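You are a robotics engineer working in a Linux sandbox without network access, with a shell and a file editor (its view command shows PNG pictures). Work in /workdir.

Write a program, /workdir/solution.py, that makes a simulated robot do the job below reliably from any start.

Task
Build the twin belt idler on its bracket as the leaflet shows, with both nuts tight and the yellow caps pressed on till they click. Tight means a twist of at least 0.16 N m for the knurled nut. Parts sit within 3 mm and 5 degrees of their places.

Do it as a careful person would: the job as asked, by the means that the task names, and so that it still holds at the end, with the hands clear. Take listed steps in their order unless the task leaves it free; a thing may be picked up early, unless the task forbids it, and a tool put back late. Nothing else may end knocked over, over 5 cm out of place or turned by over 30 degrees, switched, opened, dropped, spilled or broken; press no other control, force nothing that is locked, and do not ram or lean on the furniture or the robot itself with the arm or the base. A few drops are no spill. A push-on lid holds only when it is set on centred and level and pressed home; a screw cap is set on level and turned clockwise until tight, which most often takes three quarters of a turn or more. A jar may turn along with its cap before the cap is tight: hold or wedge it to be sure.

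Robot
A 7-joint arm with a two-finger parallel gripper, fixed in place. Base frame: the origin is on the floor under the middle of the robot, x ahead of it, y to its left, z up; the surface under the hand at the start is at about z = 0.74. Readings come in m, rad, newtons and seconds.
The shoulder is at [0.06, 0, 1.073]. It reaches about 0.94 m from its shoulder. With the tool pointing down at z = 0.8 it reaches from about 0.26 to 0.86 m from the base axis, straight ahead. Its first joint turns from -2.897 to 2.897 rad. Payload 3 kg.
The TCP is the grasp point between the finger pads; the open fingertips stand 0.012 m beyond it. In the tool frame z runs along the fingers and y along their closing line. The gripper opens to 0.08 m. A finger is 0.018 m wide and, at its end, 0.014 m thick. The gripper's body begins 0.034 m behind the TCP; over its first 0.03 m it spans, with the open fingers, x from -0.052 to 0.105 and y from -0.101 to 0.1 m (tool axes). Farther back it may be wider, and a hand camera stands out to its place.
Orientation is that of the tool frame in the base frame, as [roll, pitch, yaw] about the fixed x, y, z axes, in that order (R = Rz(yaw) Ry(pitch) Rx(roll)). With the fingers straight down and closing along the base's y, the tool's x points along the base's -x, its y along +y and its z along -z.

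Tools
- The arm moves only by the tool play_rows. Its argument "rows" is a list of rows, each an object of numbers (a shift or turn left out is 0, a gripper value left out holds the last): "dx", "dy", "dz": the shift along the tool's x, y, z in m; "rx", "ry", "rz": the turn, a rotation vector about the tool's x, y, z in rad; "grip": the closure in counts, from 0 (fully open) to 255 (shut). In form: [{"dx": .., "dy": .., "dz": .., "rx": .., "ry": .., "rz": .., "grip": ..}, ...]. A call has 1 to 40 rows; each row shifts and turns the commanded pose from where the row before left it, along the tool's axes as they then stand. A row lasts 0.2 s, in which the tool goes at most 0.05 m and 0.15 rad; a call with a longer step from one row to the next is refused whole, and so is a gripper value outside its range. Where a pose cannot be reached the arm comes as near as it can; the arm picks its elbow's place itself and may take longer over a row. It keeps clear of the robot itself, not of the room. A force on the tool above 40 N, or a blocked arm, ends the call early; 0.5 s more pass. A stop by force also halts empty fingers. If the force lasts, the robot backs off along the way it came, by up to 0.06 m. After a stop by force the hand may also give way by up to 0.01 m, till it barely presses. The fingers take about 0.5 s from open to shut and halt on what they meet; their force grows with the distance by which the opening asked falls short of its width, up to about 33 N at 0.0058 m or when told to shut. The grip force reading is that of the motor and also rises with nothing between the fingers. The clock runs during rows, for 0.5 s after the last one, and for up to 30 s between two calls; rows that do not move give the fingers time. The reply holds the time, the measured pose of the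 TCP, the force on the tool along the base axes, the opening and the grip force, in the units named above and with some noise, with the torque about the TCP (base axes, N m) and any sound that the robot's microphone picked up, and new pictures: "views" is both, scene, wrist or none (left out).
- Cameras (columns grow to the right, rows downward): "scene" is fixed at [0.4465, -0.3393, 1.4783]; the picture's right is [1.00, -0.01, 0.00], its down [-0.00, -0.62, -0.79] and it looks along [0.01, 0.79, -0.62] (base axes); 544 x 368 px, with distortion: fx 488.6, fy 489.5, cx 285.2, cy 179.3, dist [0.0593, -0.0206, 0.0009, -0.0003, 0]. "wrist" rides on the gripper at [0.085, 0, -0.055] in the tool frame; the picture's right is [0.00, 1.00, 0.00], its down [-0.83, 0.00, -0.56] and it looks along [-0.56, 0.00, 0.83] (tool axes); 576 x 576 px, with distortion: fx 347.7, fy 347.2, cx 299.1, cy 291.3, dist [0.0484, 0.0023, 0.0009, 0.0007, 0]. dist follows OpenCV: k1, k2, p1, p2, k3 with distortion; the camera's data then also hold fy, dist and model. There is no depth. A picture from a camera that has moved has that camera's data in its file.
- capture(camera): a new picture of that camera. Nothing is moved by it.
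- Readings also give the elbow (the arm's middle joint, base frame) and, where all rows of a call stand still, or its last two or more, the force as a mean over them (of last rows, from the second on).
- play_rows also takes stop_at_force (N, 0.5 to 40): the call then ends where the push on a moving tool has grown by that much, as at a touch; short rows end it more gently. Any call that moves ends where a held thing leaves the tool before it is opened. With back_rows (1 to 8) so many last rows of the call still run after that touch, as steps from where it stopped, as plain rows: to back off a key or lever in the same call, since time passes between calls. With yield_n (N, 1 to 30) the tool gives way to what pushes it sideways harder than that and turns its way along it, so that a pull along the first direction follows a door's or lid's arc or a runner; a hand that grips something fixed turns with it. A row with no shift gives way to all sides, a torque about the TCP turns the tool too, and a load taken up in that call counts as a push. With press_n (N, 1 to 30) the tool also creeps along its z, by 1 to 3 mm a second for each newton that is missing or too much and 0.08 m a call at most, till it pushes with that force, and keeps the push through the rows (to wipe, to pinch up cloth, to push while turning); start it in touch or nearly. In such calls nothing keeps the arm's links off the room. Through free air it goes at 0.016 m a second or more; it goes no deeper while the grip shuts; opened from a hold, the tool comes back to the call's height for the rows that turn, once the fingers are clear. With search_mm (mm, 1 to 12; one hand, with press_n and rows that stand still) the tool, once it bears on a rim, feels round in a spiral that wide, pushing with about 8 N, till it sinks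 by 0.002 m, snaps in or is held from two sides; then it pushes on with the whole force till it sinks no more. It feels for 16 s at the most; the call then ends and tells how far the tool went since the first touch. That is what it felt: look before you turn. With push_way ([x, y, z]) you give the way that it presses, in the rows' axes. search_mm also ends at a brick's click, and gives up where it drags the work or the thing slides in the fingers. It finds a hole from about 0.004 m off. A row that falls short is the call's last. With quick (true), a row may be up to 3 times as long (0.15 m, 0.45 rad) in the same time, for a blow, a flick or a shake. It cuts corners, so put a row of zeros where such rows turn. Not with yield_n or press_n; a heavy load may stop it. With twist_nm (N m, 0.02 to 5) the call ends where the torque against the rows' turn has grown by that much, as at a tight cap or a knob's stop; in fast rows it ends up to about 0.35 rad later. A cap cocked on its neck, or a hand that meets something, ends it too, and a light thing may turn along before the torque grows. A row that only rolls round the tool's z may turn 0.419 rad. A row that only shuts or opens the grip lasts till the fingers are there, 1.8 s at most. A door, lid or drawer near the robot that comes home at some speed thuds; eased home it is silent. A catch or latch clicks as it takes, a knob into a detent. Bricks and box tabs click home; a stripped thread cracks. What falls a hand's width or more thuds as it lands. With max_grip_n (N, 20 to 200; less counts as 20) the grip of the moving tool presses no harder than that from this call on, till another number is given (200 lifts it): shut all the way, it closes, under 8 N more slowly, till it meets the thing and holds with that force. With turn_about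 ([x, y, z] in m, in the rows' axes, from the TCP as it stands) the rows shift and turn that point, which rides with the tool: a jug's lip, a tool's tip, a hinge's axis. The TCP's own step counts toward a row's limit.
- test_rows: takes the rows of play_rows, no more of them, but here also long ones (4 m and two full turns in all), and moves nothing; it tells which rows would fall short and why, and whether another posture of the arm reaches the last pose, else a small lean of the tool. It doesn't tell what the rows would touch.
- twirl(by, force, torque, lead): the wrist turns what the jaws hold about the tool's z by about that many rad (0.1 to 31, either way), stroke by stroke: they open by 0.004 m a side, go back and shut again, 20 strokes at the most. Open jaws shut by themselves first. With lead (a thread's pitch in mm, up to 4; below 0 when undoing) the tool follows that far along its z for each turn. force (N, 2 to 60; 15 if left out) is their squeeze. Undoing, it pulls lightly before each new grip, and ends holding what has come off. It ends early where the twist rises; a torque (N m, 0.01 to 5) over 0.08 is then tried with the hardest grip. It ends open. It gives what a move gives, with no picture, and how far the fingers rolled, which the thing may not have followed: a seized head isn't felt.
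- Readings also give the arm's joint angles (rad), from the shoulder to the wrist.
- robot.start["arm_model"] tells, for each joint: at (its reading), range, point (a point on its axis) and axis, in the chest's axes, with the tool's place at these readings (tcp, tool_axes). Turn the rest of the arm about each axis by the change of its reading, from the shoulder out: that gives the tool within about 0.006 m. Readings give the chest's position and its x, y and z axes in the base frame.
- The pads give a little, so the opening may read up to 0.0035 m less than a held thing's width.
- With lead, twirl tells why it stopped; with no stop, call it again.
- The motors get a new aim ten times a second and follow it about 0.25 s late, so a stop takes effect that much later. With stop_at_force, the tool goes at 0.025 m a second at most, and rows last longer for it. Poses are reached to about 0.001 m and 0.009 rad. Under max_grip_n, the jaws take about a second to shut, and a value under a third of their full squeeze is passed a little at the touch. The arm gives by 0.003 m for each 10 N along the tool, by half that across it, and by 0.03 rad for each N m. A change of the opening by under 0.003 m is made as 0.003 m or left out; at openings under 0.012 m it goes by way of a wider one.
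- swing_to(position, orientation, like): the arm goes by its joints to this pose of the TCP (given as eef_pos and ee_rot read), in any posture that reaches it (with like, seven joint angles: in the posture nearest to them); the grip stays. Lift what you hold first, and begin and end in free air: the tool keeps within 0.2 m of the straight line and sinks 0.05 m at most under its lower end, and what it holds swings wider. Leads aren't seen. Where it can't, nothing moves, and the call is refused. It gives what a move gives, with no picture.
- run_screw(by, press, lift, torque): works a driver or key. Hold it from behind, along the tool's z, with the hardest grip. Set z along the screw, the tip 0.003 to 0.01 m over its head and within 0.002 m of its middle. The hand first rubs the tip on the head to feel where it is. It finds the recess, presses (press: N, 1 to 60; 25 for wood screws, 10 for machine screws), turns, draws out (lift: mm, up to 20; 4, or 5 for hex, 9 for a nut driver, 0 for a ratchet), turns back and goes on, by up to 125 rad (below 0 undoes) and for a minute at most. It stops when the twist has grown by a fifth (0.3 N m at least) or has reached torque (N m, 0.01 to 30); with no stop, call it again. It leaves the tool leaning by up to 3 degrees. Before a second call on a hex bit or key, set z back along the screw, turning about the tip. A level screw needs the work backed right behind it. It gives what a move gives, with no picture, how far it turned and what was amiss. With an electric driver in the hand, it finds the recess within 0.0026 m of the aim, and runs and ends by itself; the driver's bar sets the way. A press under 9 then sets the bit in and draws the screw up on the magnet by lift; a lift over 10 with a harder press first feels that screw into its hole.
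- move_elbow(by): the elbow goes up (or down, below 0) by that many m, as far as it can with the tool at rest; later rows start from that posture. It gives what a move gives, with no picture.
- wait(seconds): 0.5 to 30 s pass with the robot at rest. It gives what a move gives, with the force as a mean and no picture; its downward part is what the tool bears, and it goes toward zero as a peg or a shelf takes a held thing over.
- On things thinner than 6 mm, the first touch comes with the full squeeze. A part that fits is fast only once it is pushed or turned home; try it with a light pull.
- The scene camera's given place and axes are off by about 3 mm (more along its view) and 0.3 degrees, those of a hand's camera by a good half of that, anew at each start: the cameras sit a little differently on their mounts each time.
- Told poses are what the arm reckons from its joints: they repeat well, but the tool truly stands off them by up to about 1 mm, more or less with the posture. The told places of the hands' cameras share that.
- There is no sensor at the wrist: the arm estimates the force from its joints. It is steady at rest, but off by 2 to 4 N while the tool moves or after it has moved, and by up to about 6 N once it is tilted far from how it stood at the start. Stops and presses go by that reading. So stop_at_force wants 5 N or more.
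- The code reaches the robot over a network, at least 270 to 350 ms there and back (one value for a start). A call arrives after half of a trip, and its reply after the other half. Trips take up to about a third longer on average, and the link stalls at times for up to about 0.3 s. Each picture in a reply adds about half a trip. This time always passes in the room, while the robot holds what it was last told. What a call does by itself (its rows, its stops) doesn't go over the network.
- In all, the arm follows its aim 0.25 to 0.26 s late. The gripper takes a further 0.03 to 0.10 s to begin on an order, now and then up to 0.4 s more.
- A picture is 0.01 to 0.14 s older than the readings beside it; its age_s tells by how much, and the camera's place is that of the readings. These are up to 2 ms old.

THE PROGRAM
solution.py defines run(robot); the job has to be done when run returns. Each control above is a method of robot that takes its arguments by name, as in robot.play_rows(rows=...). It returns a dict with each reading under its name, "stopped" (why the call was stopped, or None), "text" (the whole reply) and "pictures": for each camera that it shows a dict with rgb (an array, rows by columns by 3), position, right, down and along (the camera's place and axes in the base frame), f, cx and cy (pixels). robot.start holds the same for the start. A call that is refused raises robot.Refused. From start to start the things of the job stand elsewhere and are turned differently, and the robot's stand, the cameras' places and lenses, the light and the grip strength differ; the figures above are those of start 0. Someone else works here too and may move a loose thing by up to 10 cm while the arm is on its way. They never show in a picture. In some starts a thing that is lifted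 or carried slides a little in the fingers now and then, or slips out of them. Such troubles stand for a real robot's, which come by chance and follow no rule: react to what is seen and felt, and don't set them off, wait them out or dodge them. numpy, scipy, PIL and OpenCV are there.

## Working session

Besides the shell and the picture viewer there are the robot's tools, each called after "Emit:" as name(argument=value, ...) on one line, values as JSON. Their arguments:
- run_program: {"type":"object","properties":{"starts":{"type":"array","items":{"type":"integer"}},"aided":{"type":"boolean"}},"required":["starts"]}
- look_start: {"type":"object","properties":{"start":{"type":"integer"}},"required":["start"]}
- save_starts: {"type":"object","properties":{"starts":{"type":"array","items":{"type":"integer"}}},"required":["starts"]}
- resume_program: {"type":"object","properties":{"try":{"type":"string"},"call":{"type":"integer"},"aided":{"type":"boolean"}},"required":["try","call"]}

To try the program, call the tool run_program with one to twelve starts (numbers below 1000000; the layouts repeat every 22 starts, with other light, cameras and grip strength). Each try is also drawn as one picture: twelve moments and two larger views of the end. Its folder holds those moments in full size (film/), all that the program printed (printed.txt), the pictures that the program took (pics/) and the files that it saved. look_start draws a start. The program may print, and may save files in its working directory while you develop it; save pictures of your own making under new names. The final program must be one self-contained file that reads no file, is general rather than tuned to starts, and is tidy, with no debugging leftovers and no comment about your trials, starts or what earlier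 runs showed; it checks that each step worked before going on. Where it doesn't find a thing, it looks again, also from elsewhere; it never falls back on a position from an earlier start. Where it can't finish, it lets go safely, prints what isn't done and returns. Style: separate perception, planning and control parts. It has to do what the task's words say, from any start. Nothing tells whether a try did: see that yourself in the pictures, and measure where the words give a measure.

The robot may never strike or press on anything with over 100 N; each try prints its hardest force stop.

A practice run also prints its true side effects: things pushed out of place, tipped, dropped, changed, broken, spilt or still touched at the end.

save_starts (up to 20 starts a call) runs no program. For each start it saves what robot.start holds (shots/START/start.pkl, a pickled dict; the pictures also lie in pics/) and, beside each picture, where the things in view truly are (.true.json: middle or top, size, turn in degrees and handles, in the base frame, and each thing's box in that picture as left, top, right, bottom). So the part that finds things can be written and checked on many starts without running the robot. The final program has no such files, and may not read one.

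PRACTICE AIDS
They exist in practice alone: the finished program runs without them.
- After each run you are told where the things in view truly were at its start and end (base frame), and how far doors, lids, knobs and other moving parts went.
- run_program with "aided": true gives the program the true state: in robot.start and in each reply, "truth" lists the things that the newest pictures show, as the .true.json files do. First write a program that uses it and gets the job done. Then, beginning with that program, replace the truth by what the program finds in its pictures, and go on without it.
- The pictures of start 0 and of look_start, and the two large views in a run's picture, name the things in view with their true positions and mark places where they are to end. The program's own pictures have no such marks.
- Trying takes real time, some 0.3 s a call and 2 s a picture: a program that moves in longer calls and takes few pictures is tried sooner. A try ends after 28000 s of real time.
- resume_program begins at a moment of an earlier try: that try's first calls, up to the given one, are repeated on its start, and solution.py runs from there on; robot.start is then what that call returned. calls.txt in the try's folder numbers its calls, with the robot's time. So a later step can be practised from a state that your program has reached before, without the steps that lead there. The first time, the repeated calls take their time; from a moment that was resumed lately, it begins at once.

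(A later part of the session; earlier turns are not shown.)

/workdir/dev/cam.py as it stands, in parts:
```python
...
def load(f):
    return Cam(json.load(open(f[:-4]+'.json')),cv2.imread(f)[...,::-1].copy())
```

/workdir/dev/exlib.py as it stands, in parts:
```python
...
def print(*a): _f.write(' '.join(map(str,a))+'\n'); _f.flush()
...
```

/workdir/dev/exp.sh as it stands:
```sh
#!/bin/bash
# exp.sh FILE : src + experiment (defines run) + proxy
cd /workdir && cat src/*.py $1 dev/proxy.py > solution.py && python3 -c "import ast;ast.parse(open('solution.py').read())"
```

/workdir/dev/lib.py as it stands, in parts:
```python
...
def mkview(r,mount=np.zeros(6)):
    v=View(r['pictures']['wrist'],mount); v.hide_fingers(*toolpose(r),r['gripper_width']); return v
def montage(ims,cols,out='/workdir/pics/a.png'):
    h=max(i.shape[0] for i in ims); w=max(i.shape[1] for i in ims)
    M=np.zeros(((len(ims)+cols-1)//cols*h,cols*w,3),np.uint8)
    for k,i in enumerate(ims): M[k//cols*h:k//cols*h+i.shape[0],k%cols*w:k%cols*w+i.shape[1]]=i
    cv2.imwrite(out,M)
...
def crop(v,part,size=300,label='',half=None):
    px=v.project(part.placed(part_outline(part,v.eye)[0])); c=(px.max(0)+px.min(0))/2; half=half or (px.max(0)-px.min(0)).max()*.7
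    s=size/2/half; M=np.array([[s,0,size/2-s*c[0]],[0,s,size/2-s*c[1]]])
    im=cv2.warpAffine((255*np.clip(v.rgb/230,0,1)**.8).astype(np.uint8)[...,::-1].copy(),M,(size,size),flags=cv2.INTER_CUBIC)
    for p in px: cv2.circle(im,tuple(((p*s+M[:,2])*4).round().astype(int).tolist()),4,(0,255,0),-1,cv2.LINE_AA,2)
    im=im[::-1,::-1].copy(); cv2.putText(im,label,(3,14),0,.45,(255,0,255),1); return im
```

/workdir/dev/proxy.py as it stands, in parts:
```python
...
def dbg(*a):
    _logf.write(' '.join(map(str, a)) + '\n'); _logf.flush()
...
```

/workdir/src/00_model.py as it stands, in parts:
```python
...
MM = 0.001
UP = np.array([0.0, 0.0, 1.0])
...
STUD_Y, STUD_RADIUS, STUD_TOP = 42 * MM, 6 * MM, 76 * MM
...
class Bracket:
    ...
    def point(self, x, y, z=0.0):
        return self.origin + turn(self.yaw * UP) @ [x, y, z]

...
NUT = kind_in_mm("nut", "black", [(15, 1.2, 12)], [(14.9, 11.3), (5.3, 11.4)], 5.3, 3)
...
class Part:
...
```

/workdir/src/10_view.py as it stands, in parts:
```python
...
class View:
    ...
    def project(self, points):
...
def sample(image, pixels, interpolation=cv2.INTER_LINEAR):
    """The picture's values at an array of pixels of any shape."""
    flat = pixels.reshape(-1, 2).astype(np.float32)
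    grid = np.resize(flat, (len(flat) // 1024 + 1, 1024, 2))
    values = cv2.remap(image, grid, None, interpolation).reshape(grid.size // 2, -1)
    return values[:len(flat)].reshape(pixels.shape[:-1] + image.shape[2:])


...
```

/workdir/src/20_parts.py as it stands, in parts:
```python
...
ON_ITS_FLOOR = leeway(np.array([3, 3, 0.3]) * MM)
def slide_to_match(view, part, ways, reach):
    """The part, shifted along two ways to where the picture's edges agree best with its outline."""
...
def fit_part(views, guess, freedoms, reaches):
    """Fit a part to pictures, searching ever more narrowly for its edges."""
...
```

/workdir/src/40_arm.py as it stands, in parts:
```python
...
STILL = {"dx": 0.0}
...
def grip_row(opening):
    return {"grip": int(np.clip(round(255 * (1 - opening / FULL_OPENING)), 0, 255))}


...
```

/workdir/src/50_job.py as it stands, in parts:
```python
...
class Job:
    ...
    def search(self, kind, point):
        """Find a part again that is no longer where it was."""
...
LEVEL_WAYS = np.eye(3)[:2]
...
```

```bash
cd /workdir; cat > dev/sum.py <<'E'
import sys,glob,re
# one line per step
for f in sorted(glob.glob('/workdir/runs/'+sys.argv[1]+'/log.txt')):
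    print(f.split('/')[3]); o=''
    for l in open(f):
        l=l.strip(); w=l.split()
        if l.startswith('TAKE'):
            if o and re.search(sys.argv[2],o): print(o)
            o=' %s %-7s'%(w[1][0],l.split('[')[0].split()[-1])+(' lean%s'%w[-3] if w[-3] not in('0.0','0.6') else '')
        elif l.startswith('hover'): o+=' h'+w[-1][1:]
        elif l.startswith('hold'): o+=' %s/%s'%(w[-3][1:],w[-1])
        elif l.startswith('lower'): o+=' L'+w[1]
        elif l.startswith('SEAT'): o+=' S%+.1f/%s'%(float(re.search(r'\[(.*)\]',l)[1].split()[2]),w[-1][1:])
        elif l.startswith('TWIST'): o+=' '+w[-1].replace('0.','.')
        elif l.startswith('CAP'): o+=' '+l[4:20]
        elif re.match('[A-Z]{4}',l) and not l.startswith('INSERT'): o+=' <'+l[:70]+'>'
    if re.search(sys.argv[2],o): print(o)
E
python3 dev/sum.py '017_*' .
```

```text
017_start100
 l mount   h.87 .70/0.9 .78/0.4 L0.5 S+1.0/.91
 r mount   h.86 .70/1.5 .78/1.5 L-0.2 S+0.6/.92
 l liner   h.78 .85/0.3 .92/1.0 L0.3 S-1.8/.98
 r liner   h.77 .81/0.8 .94/0.3 L0.1 S-0.7/.97
 l spacer  h.85 .81/0.2 .86/1.3 L0.5 S-0.3/.87
 r spacer  h.85 .79/1.1 .81/1.3 L0.0 S-0.8/.83
 l bearing h.00 <TROUBLE the bearing is no longer where it was> <SEARCH bearing [('bearing', [0.211, 0.816, 0.748], 0.8), ('bearing', [>
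 l bearing lean0.25 h.85 .80/0.7 .80/0.4 L0.2 S-0.6/.87
 r bearing h.80 .79/0.6 .82/1.7 L0.6 S-0.6/.84
 l tube    h.65 .76/0.7 .77/0.5 L0.3 S+0.2/.71
 r tube    h.70 .75/1.4 .75/1.1 L-0.4 S+0.2/.68
 l pulley  h.71 .76/1.5 .83/0.9 L0.3 S-0.4/.86
 r pulley  h.66 .67/0.6 .80/1.5 L0.9 S-0.2/.82
 l bearing h.76 .81/0.7 .83/0.6 L-0.3 S-0.2/.90
 r bearing h.81 .80/1.5 .83/1.3 L0.1 S+0.2/.32
 l shield  h.72 .69/1.1 .74/0.8 L0.1 S-0.8/.70
 r shield  h.65 .67/0.6 .65/0.5 L-0.2 S-0.2/.72
 l nut     h.66 .83/1.7 .83/1.3 L-1.0 -.03 -.01 -.03 -.02 -.03 -.01 -.01 .09 .08 .21 .18 .16 .16 .14 .20 .15 .27 S-0.2/.73
 r nut     h.70 .81/0.6 .79/0.6 L-0.2 -.01 .03 .00 .00 -.01 .01 -.03 .25 .23 .07 .18 .04 .07 .11 .13 .16 .15 .04 .14 .16 S+0.1/.78
 l cap     h.88 .76/0.9 .70/1.3 L-0.2 12 snap S+1.3/.84
 r cap     h.88 .73/0.7 .71/0.9 L-0.3 12 snap S+0.8/.82
017_start109
 l mount   h.91 .73/1.9 .78/2.7 <SLID> L-0.4 S+0.5/.92
 r mount   h.90 .77/0.8 .80/0.7 L0.2 S+0.2/.91
 l liner   h.73 .81/0.4 .92/1.0 L0.5 S-1.3/.98
 r liner   h.75 .84/0.9 .94/1.3 L8.8 L0.7 S-1.5/.98
 l spacer  h.81 .80/2.0 .85/1.3 L0.4 S-0.4/.87
 r spacer  h.83 .79/1.3 .87/0.5 L0.9 S-0.6/.83
 l bearing h.71 .79/1.5 .84/1.8 L0.5 S-0.6/.90
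 r bearing h.77 .80/1.3 .89/1.1 L0.4 S-0.8/.85
 l tube    h.70 .75/2.8 .87/0.9 L-0.2 S+0.4/.73
 r tube    h.71 .73/0.1 .86/0.8 L0.7 S-0.5/.64
 l pulley  lean0.25 h.70 .77/0.6 .74/0.4 L0.2 S-0.5/.83
 r pulley  lean0.25 h.70 .65/2.4 .71/1.1 L0.2 S-0.3/.66
 l bearing h.78 .81/0.2 .84/0.9 L0.4 S+1.5/.61
 r bearing h.76 .79/0.2 .89/1.5 L0.3 S-0.4/.92
 l shield  h.71 .62/1.6 .71/0.5 L-0.4 S-1.1/.70
 r shield  h.70 .65/0.8 .71/1.1 L0.5 S+0.0/.70
 l nut     h.76 .84/0.8 .87/0.6 L-1.3 -.01 .00 .02 .00 -.03 -.02 -.03 .06 .10 .10 .12 .17 .12 .13 .15 .10 .13 .13 .09 .11 S-0.1/.78
 r nut     h.71 .81/0.8 .87/1.1 L-0.6 .02 .04 -.03 -.01 .03 .01 -.02 .15 .11 .15 .03 -.02 .08 .06 .08 .02 .12 .09 .02 .06 S-0.5/.72
 l cap     h.87 .77/0.7 .81/1.3 L0.3 12 snap S+1.5/.81
 r cap     h.86 .77/0.8 .70/1.5 L-0.2 12 snap S+1.0/.80
017_start117
 l mount   h.89 .53/2.6 <TROUBLE the rubber mount is not in the fingers as it should be> <SEARCH rubber mount [('spacer', [0.154, 0.71, 0.748], 0.92), ('rubber >
 l mount   h.89 .69/0.9 .78/1.3 L-0.2 S+0.8/.91
 r mount   h.88 .54/2.4 <TROUBLE the rubber mount is not in the fingers as it should be> <SEARCH rubber mount [('rubber mount', [0.304, 0.797, 0.748], 0.9), ('s>
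 r mount   h.89 .57/2.8 <TROUBLE the rubber mount is not in the fingers as it should be> <SEARCH rubber mount [('rubber mount', [0.304, 0.797, 0.748], 0.91), ('>
 r mount   h.87 .57/2.9 .81/4.4
017_start118
 l mount   h.90 .78/0.7 .78/0.4 L0.0 S+0.8/.92
 r mount   h.90 .74/0.9 .79/1.0 L-0.4 S+0.3/.92
 l liner   h.77 .78/0.9 .92/1.3 L0.0 S-0.3/.98
 r liner   h.70 .80/0.5 .93/0.5 L9.8 L0.5 S-0.7/.98
 l spacer  h.85 .83/0.6 .88/0.6 L0.8 S-0.4/.84
 r spacer  h.87 .80/0.8 .87/0.4 L0.6 S-0.7/.86
 l bearing lean0.25 h.84 .80/1.3 .83/1.5 L-0.4 S-0.8/.85
 r bearing h.82 .82/1.8 .88/1.3 L0.5 S-0.9/.88
 l tube    h.72 .75/1.3 .87/1.8 L0.5 S+0.3/.73
 r tube    h.73 .79/0.9 .86/0.6 L0.0 S+0.6/.67
 l pulley  h.70 .84/0.6 .85/0.6 L0.0 S-0.4/.83
 r pulley  lean0.25 h.72 .68/0.9 .73/0.6 L0.9 S-0.2/.68
 l bearing h.80 .80/2.4 .89/2.0 L-0.4 S-0.7/.32
 r bearing h.82 .81/1.0 .88/0.5 L-0.6 S+1.5/.60
 l shield  h.73 .00/11.8 <TROUBLE the shield is not in the fingers as it should be> <SEARCH shield [('cap', [0.668, -0.298, 0.749], 0.85), ('cap', [0.675, >
 l shield  h.74 .71/1.0 .79/1.2 L-0.0 S-0.3/.72
 r shield  h.67 .67/0.8 .75/0.7 L-0.0 S+0.3/.71
 l nut     h.63 .81/1.2 .85/0.7 L-1.3 .09 .08 -.03 .19 -.06 .05 .02 .02 .21 .15 .07 .04 .09 .06 -.07 .07 .07 -.01 .05 .01 S+0.3/.77
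 r nut     h.74 .85/1.4 .88/0.6 L0.2 -.20 .05 -.13 .16 -.12 -.20 -.01 .08 .10 .03 -.01 .09 .12 .14 .09 .05 .17 .18 .18 .12 S-0.1/.80
 l cap     h.88 .75/0.8 .75/0.9 L0.2 12 snap S+1.1/.83
 r cap     h.87 .74/1.1 .80/0.8 L-0.2 12 snap S+1.2/.82
017_start119
 l mount   h.91 .60/1.3 .73/3.9 <SLID> L0.4 S+0.6/.91
 r mount   h.90 .71/0.2 .85/0.6 L-0.6 S+0.5/.92
 l liner   h.74 .79/0.3 .92/0.3 L-0.4 S-1.5/.99
 r liner   h.70 .83/2.1 .93/3.0 <SLID> L0.6 S-1.3/.99
 l spacer  h.86 .83/2.0 .87/0.6 L0.3 S-0.6/.87
 r spacer  h.87 .81/1.4 .89/0.2 L0.3 S-0.7/.89
 l bearing h.00 <TROUBLE the bearing is no longer where it was> <SEARCH bearing [('bearing', [0.69, 0.336, 0.748], 0.81), ('bearing', [>
 l bearing lean0.25 h.85 .80/1.4 .82/1.7 L-0.5 S-0.1/.83
 r bearing h.78 .81/1.8 .88/1.1 L0.5 S-1.0/.90
 l tube    h.64 .71/2.8 .86/1.2 L0.4 S-0.2/.75
 r tube    h.71 .73/1.6 .89/0.3 L0.6 S+0.3/.72
 l pulley  h.66 .83/2.2 .86/2.4 L0.7 S-0.6/.82
 r pulley  h.71 .72/1.3 .65/2.2 L-0.6 S-0.7/.77
 l bearing h.82 .79/2.1 .87/0.6 L-0.4 S-0.6/.36
 r bearing h.80 .80/1.9 .90/0.5 L0.2 S-0.1/.92
 l shield  h.73 .69/1.9 .76/2.0 L0.4 S-0.5/.67
 r shield  h.70 .69/1.8 .76/1.0 L-0.1 S-0.2/.68
 l nut     h.66 .84/1.3 .86/6.7 <SLID> L0.2 -.05 .01 -.01 -.01 .00 -.01 .08 .15 .20 .30 .21 .19 S+0.1/.78
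 r nut     h.67 .80/1.8 .89/1.3 L-0.4 -.04 .01 .00 -.02 -.03 -.05 -.03 .08 .07 .10 .09 .09 .10 .17 .18 .14 .11 .06 .18 .14 S-0.5/.70
 l cap     h.90 .75/1.9
017_start120
 l mount   h.87 .62/1.4 .74/0.8 L0.4 S+0.3/.90
 r mount   h.88 .67/0.7 .71/0.8 L-0.2 S-0.0/.90
 l liner   h.67 .79/0.2 .92/1.8 L-0.2 S-0.6/.98
 r liner   h.74 .82/1.1 .93/1.0 L0.0 S-1.1/.98
 l spacer  h.83 .83/0.3 .88/0.6 L0.3 S-0.5/.86
 r spacer  h.83 .83/2.2 .84/1.2 L0.5 S+0.2/.82
 l bearing h.76 .78/0.8 .88/1.1 L0.0 S-0.7/.84
 r bearing h.80 .77/1.4 .88/0.8 L0.5 S-0.8/.83
 l tube    h.71 .76/0.6 .87/0.9 L0.2 S+0.1/.68
 r tube    h.74 .77/1.1 .81/0.6 L0.2 S-0.1/.68
 l pulley  lean0.25 h.72 .70/1.1 .77/0.3 L0.5 S-0.6/.76
 r pulley  lean0.25 h.74 .70/0.6 .73/1.6 L0.8 S-0.6/.68
 l bearing h.79 .80/1.2 .89/1.1 L0.1 S-0.4/.89
 r bearing h.81 .76/1.1 .86/1.7 L0.1 S-0.2/.93
 l shield  h.68 .65/1.3 .78/1.0 L-0.3 S-0.3/.69
 r shield  h.68 .64/0.6 .77/0.7 L-0.3 S-0.1/.69
 l nut     h.68 .85/0.9 .89/0.3 L0.2 .06 .09 -.06 .15 .10 -.03 -.02 .12 .11 .25 .12 .06 .15 .16 .12 .15 .19 .18 .31 S+0.0/.80
 r nut     h.69 .83/0.4 .85/0.9 L-0.2 -.10 -.01 .09 .14 -.04 -.02 -.10 .12 .14 -.02 .14 .18 .19 .07 .24 .09 .22 S-0.6/.79
 l cap     h.87 .74/0.1 .78/1.4 L-0.1 12 snap S+0.8/.85
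 r cap     h.87 .75/1.1 .77/0.6 L0.2 12 snap S+0.8/.82
```

View /workdir/runs/017_start119/film.png

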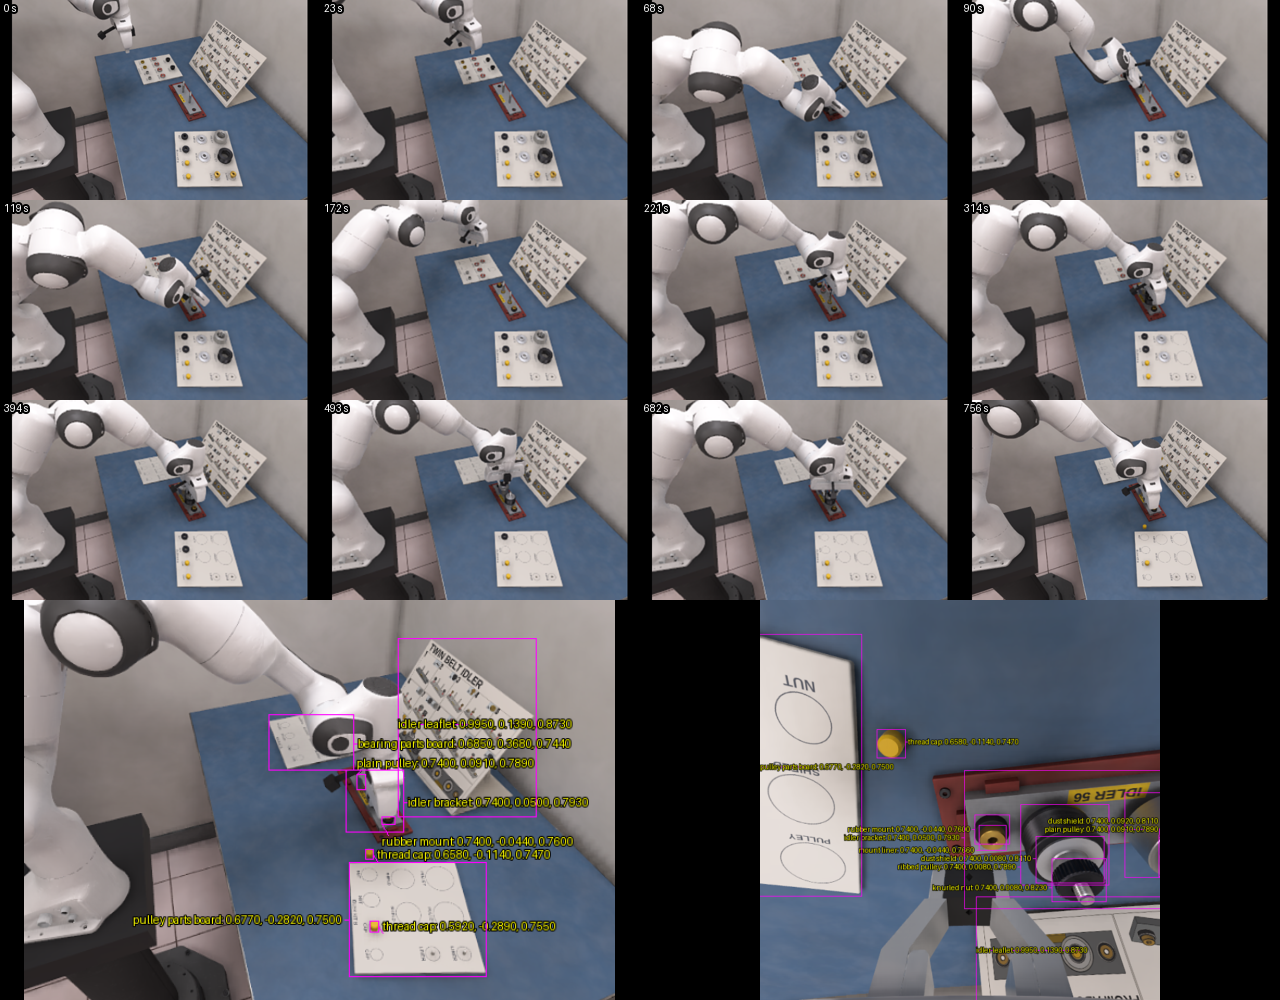

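```bash
cd /workdir && awk '/TAKE left nut/{f=1} /SEAT left nut/{f=0} f' runs/017_start109/log.txt | sed -n '36,62p' | cut -c1-130; grep -B2 'TROUBLE the rubber' runs/017_start117/log.txt | cut -c1-200 | head -8;  grep -B3 'TROUBLE the sh' runs/017_start118/log.txt | cut -c1-200; grep -B3 SLID runs/017_start119/log.txt | cut -c1-200; tail -22 runs/017_start119/log.txt | grep '#' | cut -c1-400
```

```text
  #168 t488/458 3  [0.4575, 0.5882, 0.8373] F [-0.1, -3.4, 0.1] T -0.1 q7 -2.845 w 0.0394 0.1 
  #169 t494/492 18  [0.457, 0.589, 0.8359] F [-1.4, -1.0, 3.0] T -0.02 q7 1.7 w 0.0291 21.0 
  #170 t496/499 3  [0.457, 0.5883, 0.8367] F [-1.5, -0.9, 2.5] T 0.01 q7 1.698 w 0.04 0.1 
TWIST left 22.3 angle 5.0 twist -0.03
  #171 t500/501 14  [0.4578, 0.5886, 0.8362] F [-0.2, -0.9, 0.4] T -0.02 q7 -2.854 w 0.04 0.1 
  #172 t501/502 3  [0.4577, 0.5886, 0.8364] F [0.7, -1.7, 0.8] T -0.03 q7 -2.85 w 0.04 0.0 
  #173 t506/525 18  [0.4573, 0.5883, 0.835] F [-2.4, -0.7, -0.2] T -0.11 q7 1.707 w 0.0294 21.3 
  #174 t508/531 3  [0.4573, 0.5883, 0.835] F [-2.4, -0.4, -0.2] T -0.09 q7 1.707 w 0.0394 0.2 
TWIST left 17.3 angle 5.0 twist -0.02
  #175 t512/533 14  [0.4568, 0.5886, 0.8351] F [-1.1, -1.4, 2.3] T -0.02 q7 -2.847 w 0.0394 0.0 
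  #176 t513/534 3  [0.4568, 0.5885, 0.835] F [-0.9, -1.6, 2.3] T -0.02 q7 -2.845 w 0.0394 0.0 
  #177 t518/559 18  [0.4574, 0.5888, 0.8337] F [-2.3, -0.7, -0.5] T 0.0 q7 1.7 w 0.0291 23.0 
  #178 t519/563 3  [0.4574, 0.5888, 0.8338] F [-2.0, -0.5, -0.5] T 0.03 q7 1.7 w 0.0403 0.1 
TWIST left 12.3 angle 5.0 twist -0.03
  #179 t523/565 14  [0.4571, 0.5891, 0.8342] F [-1.7, -3.4, 1.9] T 0.01 q7 -2.841 w 0.0403 0.0 
  #180 t524/566 3  [0.457, 0.5889, 0.8339] F [-1.9, -2.2, 1.8] T 0.02 q7 -2.838 w 0.0403 0.0 
  #181 t530/594 18  [0.4581, 0.5883, 0.833] F [-1.2, -1.6, 2.5] T 0.0 q7 1.705 w 0.0294 21.9 
  #182 t531/599 3  [0.4569, 0.5881, 0.8323] F [-1.7, -1.9, 2.0] T -0.06 q7 1.707 w 0.0403 0.1 
TWIST left 7.3 angle 5.0 twist 0.06
  #183 t534/600 10  [0.4572, 0.5881, 0.8323] F [-2.5, -2.4, 3.2] T 0.05 q7 -1.606 w 0.0403 0.0 
  #184 t535/601 3  [0.4573, 0.5882, 0.8325] F [-2.2, -2.2, 3.3] T 0.05 q7 -1.602 w 0.0403 0.0 
  #185 t539/619 12  [0.4567, 0.5885, 0.8322] F [-1.8, -0.7, 0.7] T 0.13 q7 0.489 w 0.0291 21.2 
  #186 t541/625 3  [0.4567, 0.5885, 0.8321] F [-2.0, -1.5, -0.1] T 0.03 q7 0.492 w 0.0403 0.1 
TWIST left 2.3 angle 2.3 twist 0.10
  #187 t543/626 6  [0.4573, 0.5881, 0.8325] F [-1.2, -0.4, 1.7] T -0.04 q7 -1.018 w 0.0403 0.0 
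  #188 t544/626 3  [0.4572, 0.5881, 0.8323] F [-0.9, -0.5, 1.6] T -0.03 q7 -1.016 w 0.0403 0.1 
  #189 t547/642 9  [0.457, 0.5885, 0.832] F [-2.6, -1.1, 1.9] T 0.11 q7 -0.11 w 0.0291 22.8 
  #12 t44/31 2 {'max_grip_n': 200, 'views': 'wrist'} [0.2313, 0.8492, 0.7736] F [0.2, -1.2, -4.1] T 0.2 q7 -2.782 w 0.0242 31.9 ['stopped in row 2: the held thing left the tool; the commanded pose is 
hold rubber mount d [-0.7248 -0.1744 -0.3254] tilt -0.000 score 0.53 px 2.6
TROUBLE the rubber mount is not in the fingers as it should be
--
  #27 t92/62 2 {'max_grip_n': 200, 'views': 'wrist'} [0.3038, 0.7956, 0.7737] F [0.0, 0.0, -4.4] T -0.04 q7 -2.623 w 0.0242 30.8 ['stopped in row 2: the held thing left the tool; the commanded pose is
hold rubber mount d [ 0.5753 -0.1405  0.3562] tilt -0.000 score 0.54 px 2.4
TROUBLE the rubber mount is not in the fingers as it should be
--
  #125 t363/265 14 {'stop_at_force': 12} [0.7387, -0.2586, 0.7655] F [0.4, 1.4, -0.6] T -0.06 q7 -0.049 w 0.0361 0.0 
  #126 t364/266 2 {'max_grip_n': 200, 'views': 'wrist'} [0.7387, -0.2587, 0.7656] F [0.4, 1.5, -0.6] T -0.07 q7 -0.049 w 0.0 22.5 
hold shield d [5.0681 0.1195 0.015 ] tilt 0.000 score 0.00 px 11.8
TROUBLE the shield is not in the fingers as it should be
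hold rubber mount d [-0.5566 -0.2024  0.0481] tilt 0.000 score 0.60 px 1.3
  #13 t48/36 15 {'views': 'wrist'} [0.7372, 0.1442, 0.7994] F [-0.9, -3.5, 0.8] T 0.09 q7 -1.532 w 0.0276 5.2 
hold rubber mount d [-0.5776  0.1043  2.1012] tilt -0.017 score 0.73 px 3.9
SLID
--
hold liner d [-0.2455 -0.5466 -0.0947] tilt -0.000 score 0.83 px 2.1
  #37 t112/82 16 {'views': 'wrist'} [0.7368, -0.0445, 0.8128] F [0.8, -1.2, 0.3] T 0.04 q7 -2.665 w 0.0212 27.2 
hold liner d [-0.4974  0.5852  1.0496] tilt 0.002 score 0.93 px 3.0
SLID
--
hold nut d [ 0.2774 -0.3382 -0.3431] tilt -0.000 score 0.84 px 1.3
  #145 t410/288 15 {'views': 'wrist'} [0.74, 0.0912, 0.865] F [0.2, -2.5, 0.8] T -0.12 q7 -0.002 w 0.0292 24.0 
hold nut d [ 0.0348 -0.1963  2.0882] tilt 0.014 score 0.86 px 6.7
SLID
  #286 t747/1167 14 {'views': 'wrist'} [0.5725, -0.3412, 0.8151] F [0.7, -1.9, 1.5] T -0.23 q7 -0.138 w 0.0299 0.1 
  #287 t751/1168 14 {'stop_at_force': 12} [0.5728, -0.3414, 0.7642] F [0.4, -2.1, 1.8] T -0.01 q7 -0.157 w 0.0299 0.1 
  #288 t753/1170 2 {'max_grip_n': 24, 'views': 'wrist'} [0.5728, -0.3414, 0.7642] F [0.3, -2.1, 1.8] T 0.0 q7 -0.157 w 0.017 23.4 
  #289 t756/1174 18 {'views': 'wrist'} [0.6818, -0.058, 0.8706] F [-0.1, -3.8, 0.8] T -0.05 q7 -0.009 w 0.0 0.1 ['stopped in row 11: the held thing left the tool; the commanded pose is now the measured one']
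```

```bash
cd /workdir && cat > dev/e2.py <<'E'
_W=300
def run(robot):
    def yaw(r): return [(t['yaw'],t['centre'][2]) for t in r.get('truth',[]) if 'nut' in t['name'] and t['centre'][2]>.8]
    def P(rows,label,**kw):
        r=robot.play_rows(rows=rows,**kw); dbg('R',label,'T',r['torque'][2],'yaw',r['ee_rot'][2],r['grip_force'],yaw(r) if 'views' in kw else '',(r['stopped'] or '')[:70],r.get('heard','')); return r
    P([{'rz':-0.4}]*2+[STILL]*2,'back',views='wrist')
    for g in (24,200):
        P([grip_row(0)]+[STILL]*2,'grip %d'%g,max_grip_n=g)
        for i in range(4): P([{'rz':0.05}]*2,'roll',views='wrist')
        for i in range(3): P([STILL]*2,'rest')
        P([grip_row(.04)]+[STILL]*2,'open',views='wrist')
        P([{'rz':-0.4}]+[STILL]*2,'back')
        for i in range(3): P([{'rz':0.05}]*2,'free roll')
        P([{'rz':-0.3}]+[STILL]*2,'back')
        for tw in (.16,.25,.35):
            P([grip_row(0)]+[STILL]*2,'grip')
            r0=P([{'rz':0.04}]*8,'twist %.2f'%tw,twist_nm=tw)
            P([grip_row(.04)]+[STILL]*2,'open',views='wrist')
            P([{'rz':-0.2}]+[STILL]*2,'back')
    for tq in (0.2,0.3):
        r=robot.twirl(by=1.0,force=24,torque=tq,lead=1.5); P([STILL],'after twirl',views='wrist')
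E
dev/exp.sh dev/e2.py
```

```text
(no output)
```

Emit:
resume_program(try="runs/017_start109", call=186, aided=true)

```text
start 109: the program ran to its end; ended at 646 s after 57 calls; force stops 0; side effects: none; picture: runs/018_start109/film.png
truly, at the start (base frame, m): spacer ring middle [0.061, 0.699, 0.753], turned -46.0 degrees; ball bearing middle [0.113, 0.761, 0.753], turned -46.0 degrees; ball bearing middle [0.199, 0.672, 0.753], turned -46.0 degrees; distance tube middle [0.144, 0.613, 0.755], turned -46.0 degrees; plain pulley middle [0.73, 0.437, 0.764], turned -43.0 degrees; dust shield middle [0.674, 0.376, 0.753], turned -43.0 degrees; rubber mount middle [0.204, 0.782, 0.758], turned -46.0 degrees; mount liner middle [0.863, 0.33, 0.761], turned -43.0 degrees; spacer ring middle [0.102, 0.656, 0.753], turned -46.0 degrees; ball bearing middle [0.156, 0.716, 0.753], turned -46.0 degrees; ball bearing middle [0.242, 0.627, 0.753], turned -46.0 degrees; distance tube middle [0.182, 0.574, 0.755], turned -46.0 degrees; ribbed pulley middle [0.796, 0.376, 0.764], turned -43.0 degrees; dust shield middle [0.736, 0.319, 0.753], turned -43.0 degrees; mount liner middle [0.822, 0.286, 0.761], turned -43.0 degrees; knurled nut middle [0.615, 0.33, 0.754], turned -43.0 degrees
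truly, at the end (base frame, m): plain pulley middle [0.458, 0.588, 0.789], turned -20.0 degrees; dust shield middle [0.517, 0.529, 0.811], turned -26.0 degrees; rubber mount middle [0.422, 0.625, 0.76], turned -101.0 degrees; mount liner middle [0.422, 0.625, 0.766], turned -34.0 degrees; ribbed pulley middle [0.518, 0.529, 0.789], turned -21.0 degrees; dust shield middle [0.458, 0.589, 0.811], turned -12.0 degrees; rubber mount middle [0.554, 0.492, 0.76], turned -58.0 degrees; mount liner middle [0.554, 0.492, 0.766], turned 3.0 degrees; knurled nut middle [0.615, 0.33, 0.754], turned -43.0 degrees; thread cap middle [0.708, 0.244, 0.755], turned -43.0 degrees; knurled nut middle [0.458, 0.588, 0.823], turned -12.0 degrees; thread cap middle [0.749, 0.207, 0.755], turned -43.0 degrees; idler bracket middle [0.488, 0.559, 0.793], turned -45.0 degrees; idler leaflet middle [0.568, 0.751, 0.873], turned -53.0 degrees; bearing parts board middle [0.174, 0.69, 0.744], turned -46.0 degrees; pulley parts board middle [0.735, 0.325, 0.75], turned -43.0 degrees
```

```bash
cd /workdir && grep "^R\|'by'" runs/018_start109/log.txt | cut -c1-600
```

```text
R back T -0.03 yaw -1.817 0.2 []  
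R grip 24 T -0.06 yaw -1.819 22.1   
R roll T 0.09 yaw -1.913 21.4 []  
R roll T 0.02 yaw -2.018 20.6 []  
R roll T 0.02 yaw -2.119 21.0 []  
R roll T 0.25 yaw -2.215 22.4 []  
R rest T 0.19 yaw -2.215 22.0   
R rest T 0.2 yaw -2.215 21.7   
R rest T 0.2 yaw -2.215 21.8   
R open T 0.09 yaw -2.215 0.0 []  
R back T -0.15 yaw -1.819 0.1   
R free roll T -0.1 yaw -1.915 0.1   
R free roll T -0.12 yaw -2.02 0.1   
R free roll T -0.03 yaw -2.114 0.0   
R back T -0.05 yaw -1.817 0.0   
R grip T -0.06 yaw -1.817 21.8   
R twist 0.16 T -0.2 yaw -1.876 22.5  stopped in row 3: the torque grew by the amount asked; the commanded p 
R open T -0.08 yaw -1.868 0.1 []  
R back T -0.07 yaw -1.672 0.0   
R grip T -0.05 yaw -1.672 22.5   
R twist 0.25 T 0.09 yaw -1.986 22.3   
R open T -0.06 yaw -1.986 0.1 []  
R back T -0.04 yaw -1.795 0.1   
R grip T -0.06 yaw -1.795 20.8   
R twist 0.35 T 0.1 yaw -2.105 23.5   
R open T -0.02 yaw -2.113 0.1 []  
R back T -0.08 yaw -1.909 0.1   
R grip 200 T -0.07 yaw -1.911 38.1   
R roll T 0.19 yaw -2.0 37.4 []  
R roll T 0.24 yaw -2.1 37.8 []  
R roll T 0.28 yaw -2.203 38.1 []  
R roll T 0.13 yaw -2.3 38.0 []  
R rest T 0.13 yaw -2.3 38.1   
R rest T 0.12 yaw -2.302 37.4   
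R rest T 0.11 yaw -2.302 38.2   
R open T -0.09 yaw -2.311 0.0 []  
R back T -0.09 yaw -1.911 0.1   
R free roll T -0.05 yaw -2.005 0.0   
R free roll T -0.09 yaw -2.11 0.1   
R free roll T -0.07 yaw -2.206 0.0   
R back T -0.02 yaw -1.913 0.0   
R grip T -0.05 yaw -1.913 38.3   
R twist 0.16 T -0.19 yaw -1.923 37.9  stopped in row 2: the torque grew by the amount asked; the commanded p 
R open T -0.02 yaw -1.915 0.2 []  
R back T -0.08 yaw -1.716 0.0   
R grip T -0.05 yaw -1.716 37.6   
R twist 0.25 T -0.26 yaw -1.749 38.0  stopped in row 3: the torque grew by the amount asked; the commanded p 
R open T -0.07 yaw -1.747 0.0 []  
R back T -0.08 yaw -1.543 0.0   
R grip T -0.05 yaw -1.545 37.7   
R twist 0.35 T -0.24 yaw -1.641 37.8  stopped in row 3: the torque grew by the amount asked; the commanded p 
R open T -0.09 yaw -1.641 0.0 []  
R back T -0.07 yaw -1.437 0.2   
  #54 t636/347 0 {'by': 1.0, 'force': 24, 'torque': 0.2, 'lead': 1.5} [0.4575, 0.589, 0.8327] F [-2.4, -2.5, 1.2] T -0.09 q7 -0.384 w 0.0454 0.0 ['fingers rolled: 0.035', 'strokes: 2', 'stopped: the twist at the wrist rose to the torque asked for']
R after twirl T -0.09 yaw -1.646 0.0 []  
  #56 t645/383 0 {'by': 1.0, 'force': 24, 'torque': 0.3, 'lead': 1.5} [0.4573, 0.5889, 0.8326] F [-1.8, -2.5, 1.4] T -0.04 q7 0.539 w 0.0454 0.2 ['fingers rolled: 0.995', 'strokes: 1']
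R after twirl T -0.03 yaw -2.641 0.1 []  
```

```bash
cd /workdir && python3 - <<'E'
import pickle
for n in ('009','011'):
    L=pickle.load(open('/workdir/runs/%s_start8/log.pkl'%n,'rb'))
    print(n)
    for i,r in enumerate(L):
        nut=[(t['yaw'],t['centre'][2],t.get('tilt')) for t in r.get('truth',[]) if 'nut' in t['name'] and t['centre'][2]>.8]
        kw=r.get('kw',{}); rz=sum(x.get('rz',0) for x in kw.get('rows',[]))
        if (n=='011' and i<30) or nut: print(i,'%.2f'%rz,{k:v for k,v in kw.items() if k not in('rows','views')},r['ee_rot'][2],'T',r['torque'][2],r['grip_force'],nut,(r['stopped'] or '')[:50])
E
```

```text
009
011
0 0.00 {} -3.14 T 0.0 0.0 [] 
1 0.00 {} -1.567 T 0.09 0.0 [] 
2 0.00 {} -0.002 T -0.12 0.0 [] 
3 0.00 {} 0.51 T -0.09 0.1 [] 
4 0.00 {} 0.51 T -0.2 0.1 [] 
5 0.00 {} 0.517 T -0.19 0.1 [] 
6 0.00 {} 0.517 T -0.14 5.9 [] 
7 0.00 {} 0.519 T -0.14 5.5 [] 
8 0.00 {} 0.517 T -0.06 6.2 [] 
9 0.00 {} -0.218 T -0.09 6.6 [] 
10 0.00 {} -0.95 T -0.13 5.9 [] 
11 0.00 {} -0.948 T -0.09 6.2 [] 
12 0.00 {} -0.955 T -0.06 7.3 [] stopped in row 7: the force on the tool changed by
13 0.00 {} -0.955 T 0.01 7.1 [] stopped in row 4: the force on the tool changed by
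14 0.00 {} -0.955 T 0.04 0.1 [] 
15 0.00 {} -0.955 T 0.09 0.1 [] 
16 0.00 {} -0.403 T 0.01 0.1 [] 
17 0.00 {} -0.4 T 0.0 0.2 [] 
18 0.00 {} -0.4 T -0.05 0.0 [] 
19 0.00 {} -0.4 T -0.01 0.1 [] 
20 0.00 {} -0.408 T 0.01 22.8 [] 
21 0.00 {} -0.408 T 0.08 23.2 [] 
22 0.00 {} -0.409 T 0.03 23.1 [] 
23 0.00 {} -0.674 T -0.21 23.3 [] 
24 0.00 {} -0.951 T -0.1 22.7 [] 
25 0.00 {} -0.953 T -0.14 23.1 [] 
26 0.00 {} -0.953 T 0.16 23.1 [] stopped in row 4: the force on the tool changed by
27 0.00 {} -0.953 T -0.1 22.6 [] stopped in row 4: the force on the tool changed by
28 0.00 {} -0.953 T -0.04 0.0 [] 
29 0.00 {} -0.953 T -0.21 0.1 [] 
```

```bash
cd /workdir && ls runs/009_start8 runs/010_start8 runs/011_start8; python3 - <<'E'
import pickle,glob
for f in sorted(glob.glob('/workdir/runs/00[6-9]_start8/log.pkl')):
    L=pickle.load(open(f,'rb'))
    print(f,len(L))
    for i,r in enumerate(L):
        if 'eef_pos' in r and 0.028<r['gripper_width']<0.0305 and r['grip_force']>8 or 'fingers rolled' in r:
            nut=[(t['yaw'],t['centre'][2]) for t in r.get('truth',[]) if 'nut' in t['name']]
            print(i,r['eef_pos'][2],r['ee_rot'][2],'T',r['torque'][2],r['grip_force'],nut,r.get('fingers rolled'),(r['stopped'] or '')[:50])
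E
head -c 1500 runs/009_start8/printed.txt
```

```text
runs/009_start8:
calls.txt
film
film.png
log.pkl
log.txt
pics
printed.txt
solution.py

runs/010_start8:
calls.txt
film
film.png
log.pkl
log.txt
pics
printed.txt
solution.py

runs/011_start8:
calls.txt
film
film.png
log.pkl
log.txt
pics
printed.txt
solution.py
/workdir/runs/006_start8/log.pkl 6
/workdir/runs/007_start8/log.pkl 73
/workdir/runs/008_start8/log.pkl 59
27 0.7626 -3.142 T 0.01 23.7 [] None 
28 0.8849 -3.142 T -0.24 22.9 [] None 
29 0.8852 -3.141 T -0.17 22.6 [] None 
30 0.8605 -3.141 T -0.17 23.2 [] None 
31 0.8509 -3.141 T -0.1 22.7 [] None stopped in row 8: the force on the tool changed by
32 0.8412 -3.141 T -0.04 22.8 [] None 
33 0.8392 -2.857 T -0.19 0.1 [] 6.004 
35 0.8364 1.138 T -0.17 0.0 [] 17.977 
37 0.8361 2.204 T -0.05 0.0 [] 14.416 the twist at the wrist rose to the torque asked fo
/workdir/runs/009_start8/log.pkl 71
0 0.841 -3.142 T -0.04 23.1 [] None 
1 0.841 -3.142 T -0.03 23.3 [] None 
2 0.8411 1.484 T -0.13 22.8 [] None 
3 0.8411 1.48 T -0.12 22.6 [] None 
6 0.8409 0.236 T -0.2 9.1 [] None 
7 0.8398 1.803 T -0.11 8.6 [] None 
8 0.8398 1.803 T -0.1 9.0 [] None 
11 0.8399 0.259 T -0.18 8.9 [] None 
12 0.8386 1.808 T -0.15 8.9 [] None 
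13 0.8386 1.811 T -0.15 9.0 [] None 
16 0.838 0.257 T -0.14 9.2 [] None 
17 0.8371 1.804 T -0.09 9.5 [] None 
18 0.8371 1.804 T -0.07 8.5 [] None 
21 0.8368 0.267 T -0.25 8.8 [] None 
22 0.8357 1.805 T -0.09 9.0 [] None 
23 0.8357 1.807 T -0.1 9.0 [] None 
26 0.8359 0.253 T -0.03 9.1 [] None 
27 0.8349 1.794 T -0.23 9.2 [] None 
28 0.8349 1.798 T -0.23 9.0 [] None 
36 0.8331 0.255 T -0.16 9.2 [] None 
37 0.8323 1.803 T -0.21 9.1 [] None 
38 0.8323 1.805 T -0.21 9.1 [] None 
42 0.8313 1.805 T -0.11 8.3 [] None 
43 0.8313 1.805 T -0.12 8.5 [] None 
46 0.8308 0.251 T -0.34 9.4 [] None 
47 0.8309 0.091 T 0.03 8.8 [] None stopped in row 2: the torque grew by the amount as
48 0.8309 0.092 T -0.03 8.3 [] None 
51 0.8309 0.71 T -0.03 9.3 [] None 
52 0.831 0.71 T -0.02 22.2 [] None 
53 0.8309 0.564 T 0.02 22.7 [] None stopped in row 6: the torque grew by the amount as
54 0.8309 0.564 T 0.01 22.0 [] None 
56 0.831 0.564 T 0.05 22.6 [] None 
57 0.831 0.495 T 0.04 23.4 [] None stopped in row 4: the torque grew by the amount as
58 0.831 0.497 T 0.04 23.6 [] None 
60 0.831 0.497 T 0.09 23.4 [] None 
61 0.831 -0.098 T 0.04 22.4 [] None 
62 0.831 -0.1 T 0.01 22.9 [] None 
64 0.831 -0.1 T -0.16 23.2 [] None 
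65 0.8313 -0.698 T 0.14 22.9 [] None 
66 0.8313 -0.7 T 0.11 23.1 [] None 
68 0.8313 -0.7 T 0.02 22.7 [] None 
```

```bash
cd /workdir && cat > dev/knurl.py <<'E'
from lib import *
import re
L=pickle.load(open('runs/%s/log.pkl'%sys.argv[1],'rb')); txt=open('runs/%s/log.txt'%sys.argv[2]).read()
m=np.array(re.search(r'calib \[(.*?)\]',txt)[1].split(),float)*MM
b=Bracket(np.array(eval(re.search(r'origin=array\((.*?)\)',txt)[1])),float(re.search(r'yaw=np.float64\((.*?)\)',txt)[1]))
ims=[]
for i,r in enumerate(L):
    if 'wrist' not in r.get('pictures',{}): continue
    v=mkview(r,m); g=Part(NUT,b.point(0,STUD_Y,54.5*MM),among=((STUD_RADIUS,-.05,.0215),))
    p=fit_part([v],slide_to_match(v,g,LEVEL_WAYS,3*MM),ON_ITS_FLOOR,(3,2))
    e=v.eye-p.foot; a=np.arctan2(e[1],e[0])+np.linspace(-.7,.7,300)
    P=p.foot+np.stack([.0148*np.cos(a),.0148*np.sin(a),0*a],-1)[None]+np.linspace(3,9,12)[:,None,None]*MM*UP
    s=sample(v.rgb,v.project(P),cv2.INTER_CUBIC).mean((0,2)); s=s-cv2.GaussianBlur(s[None],(0,0),15)[0]; s*=np.hanning(len(s))
    N=np.arange(20,70); F=np.array([(s*np.exp(-1j*n*a)).sum() for n in N]); n=int(sys.argv[3])
    print(i,'w',r['gripper_width'],'yaw',r['ee_rot'][2],'N',N[abs(F).argmax()],'phase deg %.1f'%np.degrees(-np.angle(F[n-20])/n),'%.2f'%p.score); ims.append(crop(v,p,250,str(i)))
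montage(ims[:12],6)
E
python3 dev/knurl.py 018_start109 017_start109 36
```

```text
1 w 0.0403 yaw -1.817 N 34 phase deg 0.4 0.76
3 w 0.0294 yaw -1.913 N 33 phase deg 0.1 0.82
4 w 0.0291 yaw -2.018 N 32 phase deg 0.2 0.83
5 w 0.0294 yaw -2.119 N 34 phase deg 0.2 0.80
6 w 0.0294 yaw -2.215 N 31 phase deg -0.1 0.84
10 w 0.0394 yaw -2.215 N 32 phase deg 0.3 0.80
18 w 0.0394 yaw -1.868 N 34 phase deg 0.3 0.81
22 w 0.0403 yaw -1.986 N 34 phase deg 0.2 0.79
26 w 0.0403 yaw -2.113 N 34 phase deg 0.2 0.82
29 w 0.0291 yaw -2.0 N 33 phase deg -0.0 0.81
30 w 0.0291 yaw -2.1 N 33 phase deg -0.1 0.82
31 w 0.0291 yaw -2.203 N 31 phase deg 0.0 0.85
32 w 0.0291 yaw -2.3 N 34 phase deg -0.2 0.80
36 w 0.04 yaw -2.311 N 33 phase deg 0.3 0.82
44 w 0.04 yaw -1.915 N 35 phase deg 1.6 0.79
48 w 0.04 yaw -1.747 N 34 phase deg 0.3 0.76
52 w 0.04 yaw -1.641 N 35 phase deg 0.4 0.75
55 w 0.0454 yaw -1.646 N 35 phase deg 0.4 0.74
57 w 0.0454 yaw -2.641 N 31 phase deg 0.1 0.84
```

```bash
cd /workdir && cat > dev/e2.py <<'E'
_W=300
def run(robot):
    def P(rows,label='',**kw):
        r=robot.play_rows(rows=rows,**kw)
        if label: dbg('R',label,'z',r['eef_pos'][2],'Fz',r['contact_force'][2],'T',r['torque'][2],'yaw',r['ee_rot'][2],r['grip_force'],(r['stopped'] or '')[:20],r.get('heard',''))
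        return r
    y0=P([{'rz':-0.4}]*2+[STILL]*2,'back',views='wrist')['ee_rot'][2]
    def home(r): P([{'rz':(r['ee_rot'][2]-y0)/2}]*2+[STILL]*2)
    P([grip_row(0)]+[STILL]*2,'grip',max_grip_n=24)
    for i in range(6): P([{'dz':-0.0013},STILL,STILL],'pull')
    P([grip_row(.04)]+[STILL]*2,'open'); P([{'dz':0.0078}]+[STILL]*2,'down')
    for tw in (.05,.1,.15):
        for k in range(4): home(P([{'rz':0.04}]*6,'free %.2f'%tw,twist_nm=tw))
    for tw in (.18,.22,.26,.3):
        for k in range(4):
            P([grip_row(0)]+[STILL]*2); P([{'rz':0.04}]*6,'held %.2f'%tw,twist_nm=tw); home(P([grip_row(.04)]+[STILL]*2))
    P([grip_row(0)]+[{'rz':0.04}]*6+[grip_row(.04)]+[{'rz':-0.24}]+[STILL]*2,'retight',views='wrist')
    for w in (.029,.028,.027,0):
        P([grip_row(w)]+[STILL]*2); P([{'rz':-0.05}]*2,'undo %.3f'%w); home(P([grip_row(.04)]+[STILL]*2,'open',views='wrist'))
    P([grip_row(0)]+[STILL]*2,max_grip_n=200); P([{'rz':-0.05}]*2,'undo full'); home(P([grip_row(.04)]+[STILL]*2,'open',views='wrist'))
E
dev/exp.sh dev/e2.py
```

```text
(no output)
```

Emit:
resume_program(try="runs/017_start109", call=186)

```text
start 109: the program ran to its end; ended at 756 s after 119 calls; force stops 0; side effects: none; picture: runs/019_start109/film.png
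truly, at the start (base frame, m): spacer ring middle [0.061, 0.699, 0.753], turned -46.0 degrees; ball bearing middle [0.113, 0.761, 0.753], turned -46.0 degrees; ball bearing middle [0.199, 0.672, 0.753], turned -46.0 degrees; distance tube middle [0.144, 0.613, 0.755], turned -46.0 degrees; plain pulley middle [0.73, 0.437, 0.764], turned -43.0 degrees; dust shield middle [0.674, 0.376, 0.753], turned -43.0 degrees; rubber mount middle [0.204, 0.782, 0.758], turned -46.0 degrees; mount liner middle [0.863, 0.33, 0.761], turned -43.0 degrees; spacer ring middle [0.102, 0.656, 0.753], turned -46.0 degrees; ball bearing middle [0.156, 0.716, 0.753], turned -46.0 degrees; ball bearing middle [0.242, 0.627, 0.753], turned -46.0 degrees; distance tube middle [0.182, 0.574, 0.755], turned -46.0 degrees; ribbed pulley middle [0.796, 0.376, 0.764], turned -43.0 degrees; dust shield middle [0.736, 0.319, 0.753], turned -43.0 degrees; mount liner middle [0.822, 0.286, 0.761], turned -43.0 degrees; knurled nut middle [0.615, 0.33, 0.754], turned -43.0 degrees
truly, at the end (base frame, m): plain pulley middle [0.458, 0.588, 0.789], turned -19.0 degrees; dust shield middle [0.517, 0.529, 0.811], turned -26.0 degrees; rubber mount middle [0.421, 0.625, 0.76], turned -101.0 degrees; mount liner middle [0.421, 0.625, 0.766], turned -33.0 degrees; ribbed pulley middle [0.517, 0.529, 0.789], turned -20.0 degrees; dust shield middle [0.457, 0.589, 0.811], turned -12.0 degrees; rubber mount middle [0.554, 0.492, 0.76], turned -57.0 degrees; mount liner middle [0.554, 0.492, 0.766], turned 3.0 degrees; knurled nut middle [0.615, 0.33, 0.754], turned -43.0 degrees; thread cap middle [0.708, 0.244, 0.755], turned -43.0 degrees; knurled nut middle [0.458, 0.588, 0.823], turned -7.0 degrees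; thread cap middle [0.749, 0.207, 0.755], turned -43.0 degrees; idler bracket middle [0.487, 0.559, 0.793], turned -45.0 degrees; idler leaflet middle [0.568, 0.751, 0.873], turned -53.0 degrees; bearing parts board middle [0.174, 0.69, 0.744], turned -46.0 degrees; pulley parts board middle [0.735, 0.325, 0.75], turned -43.0 degrees
```

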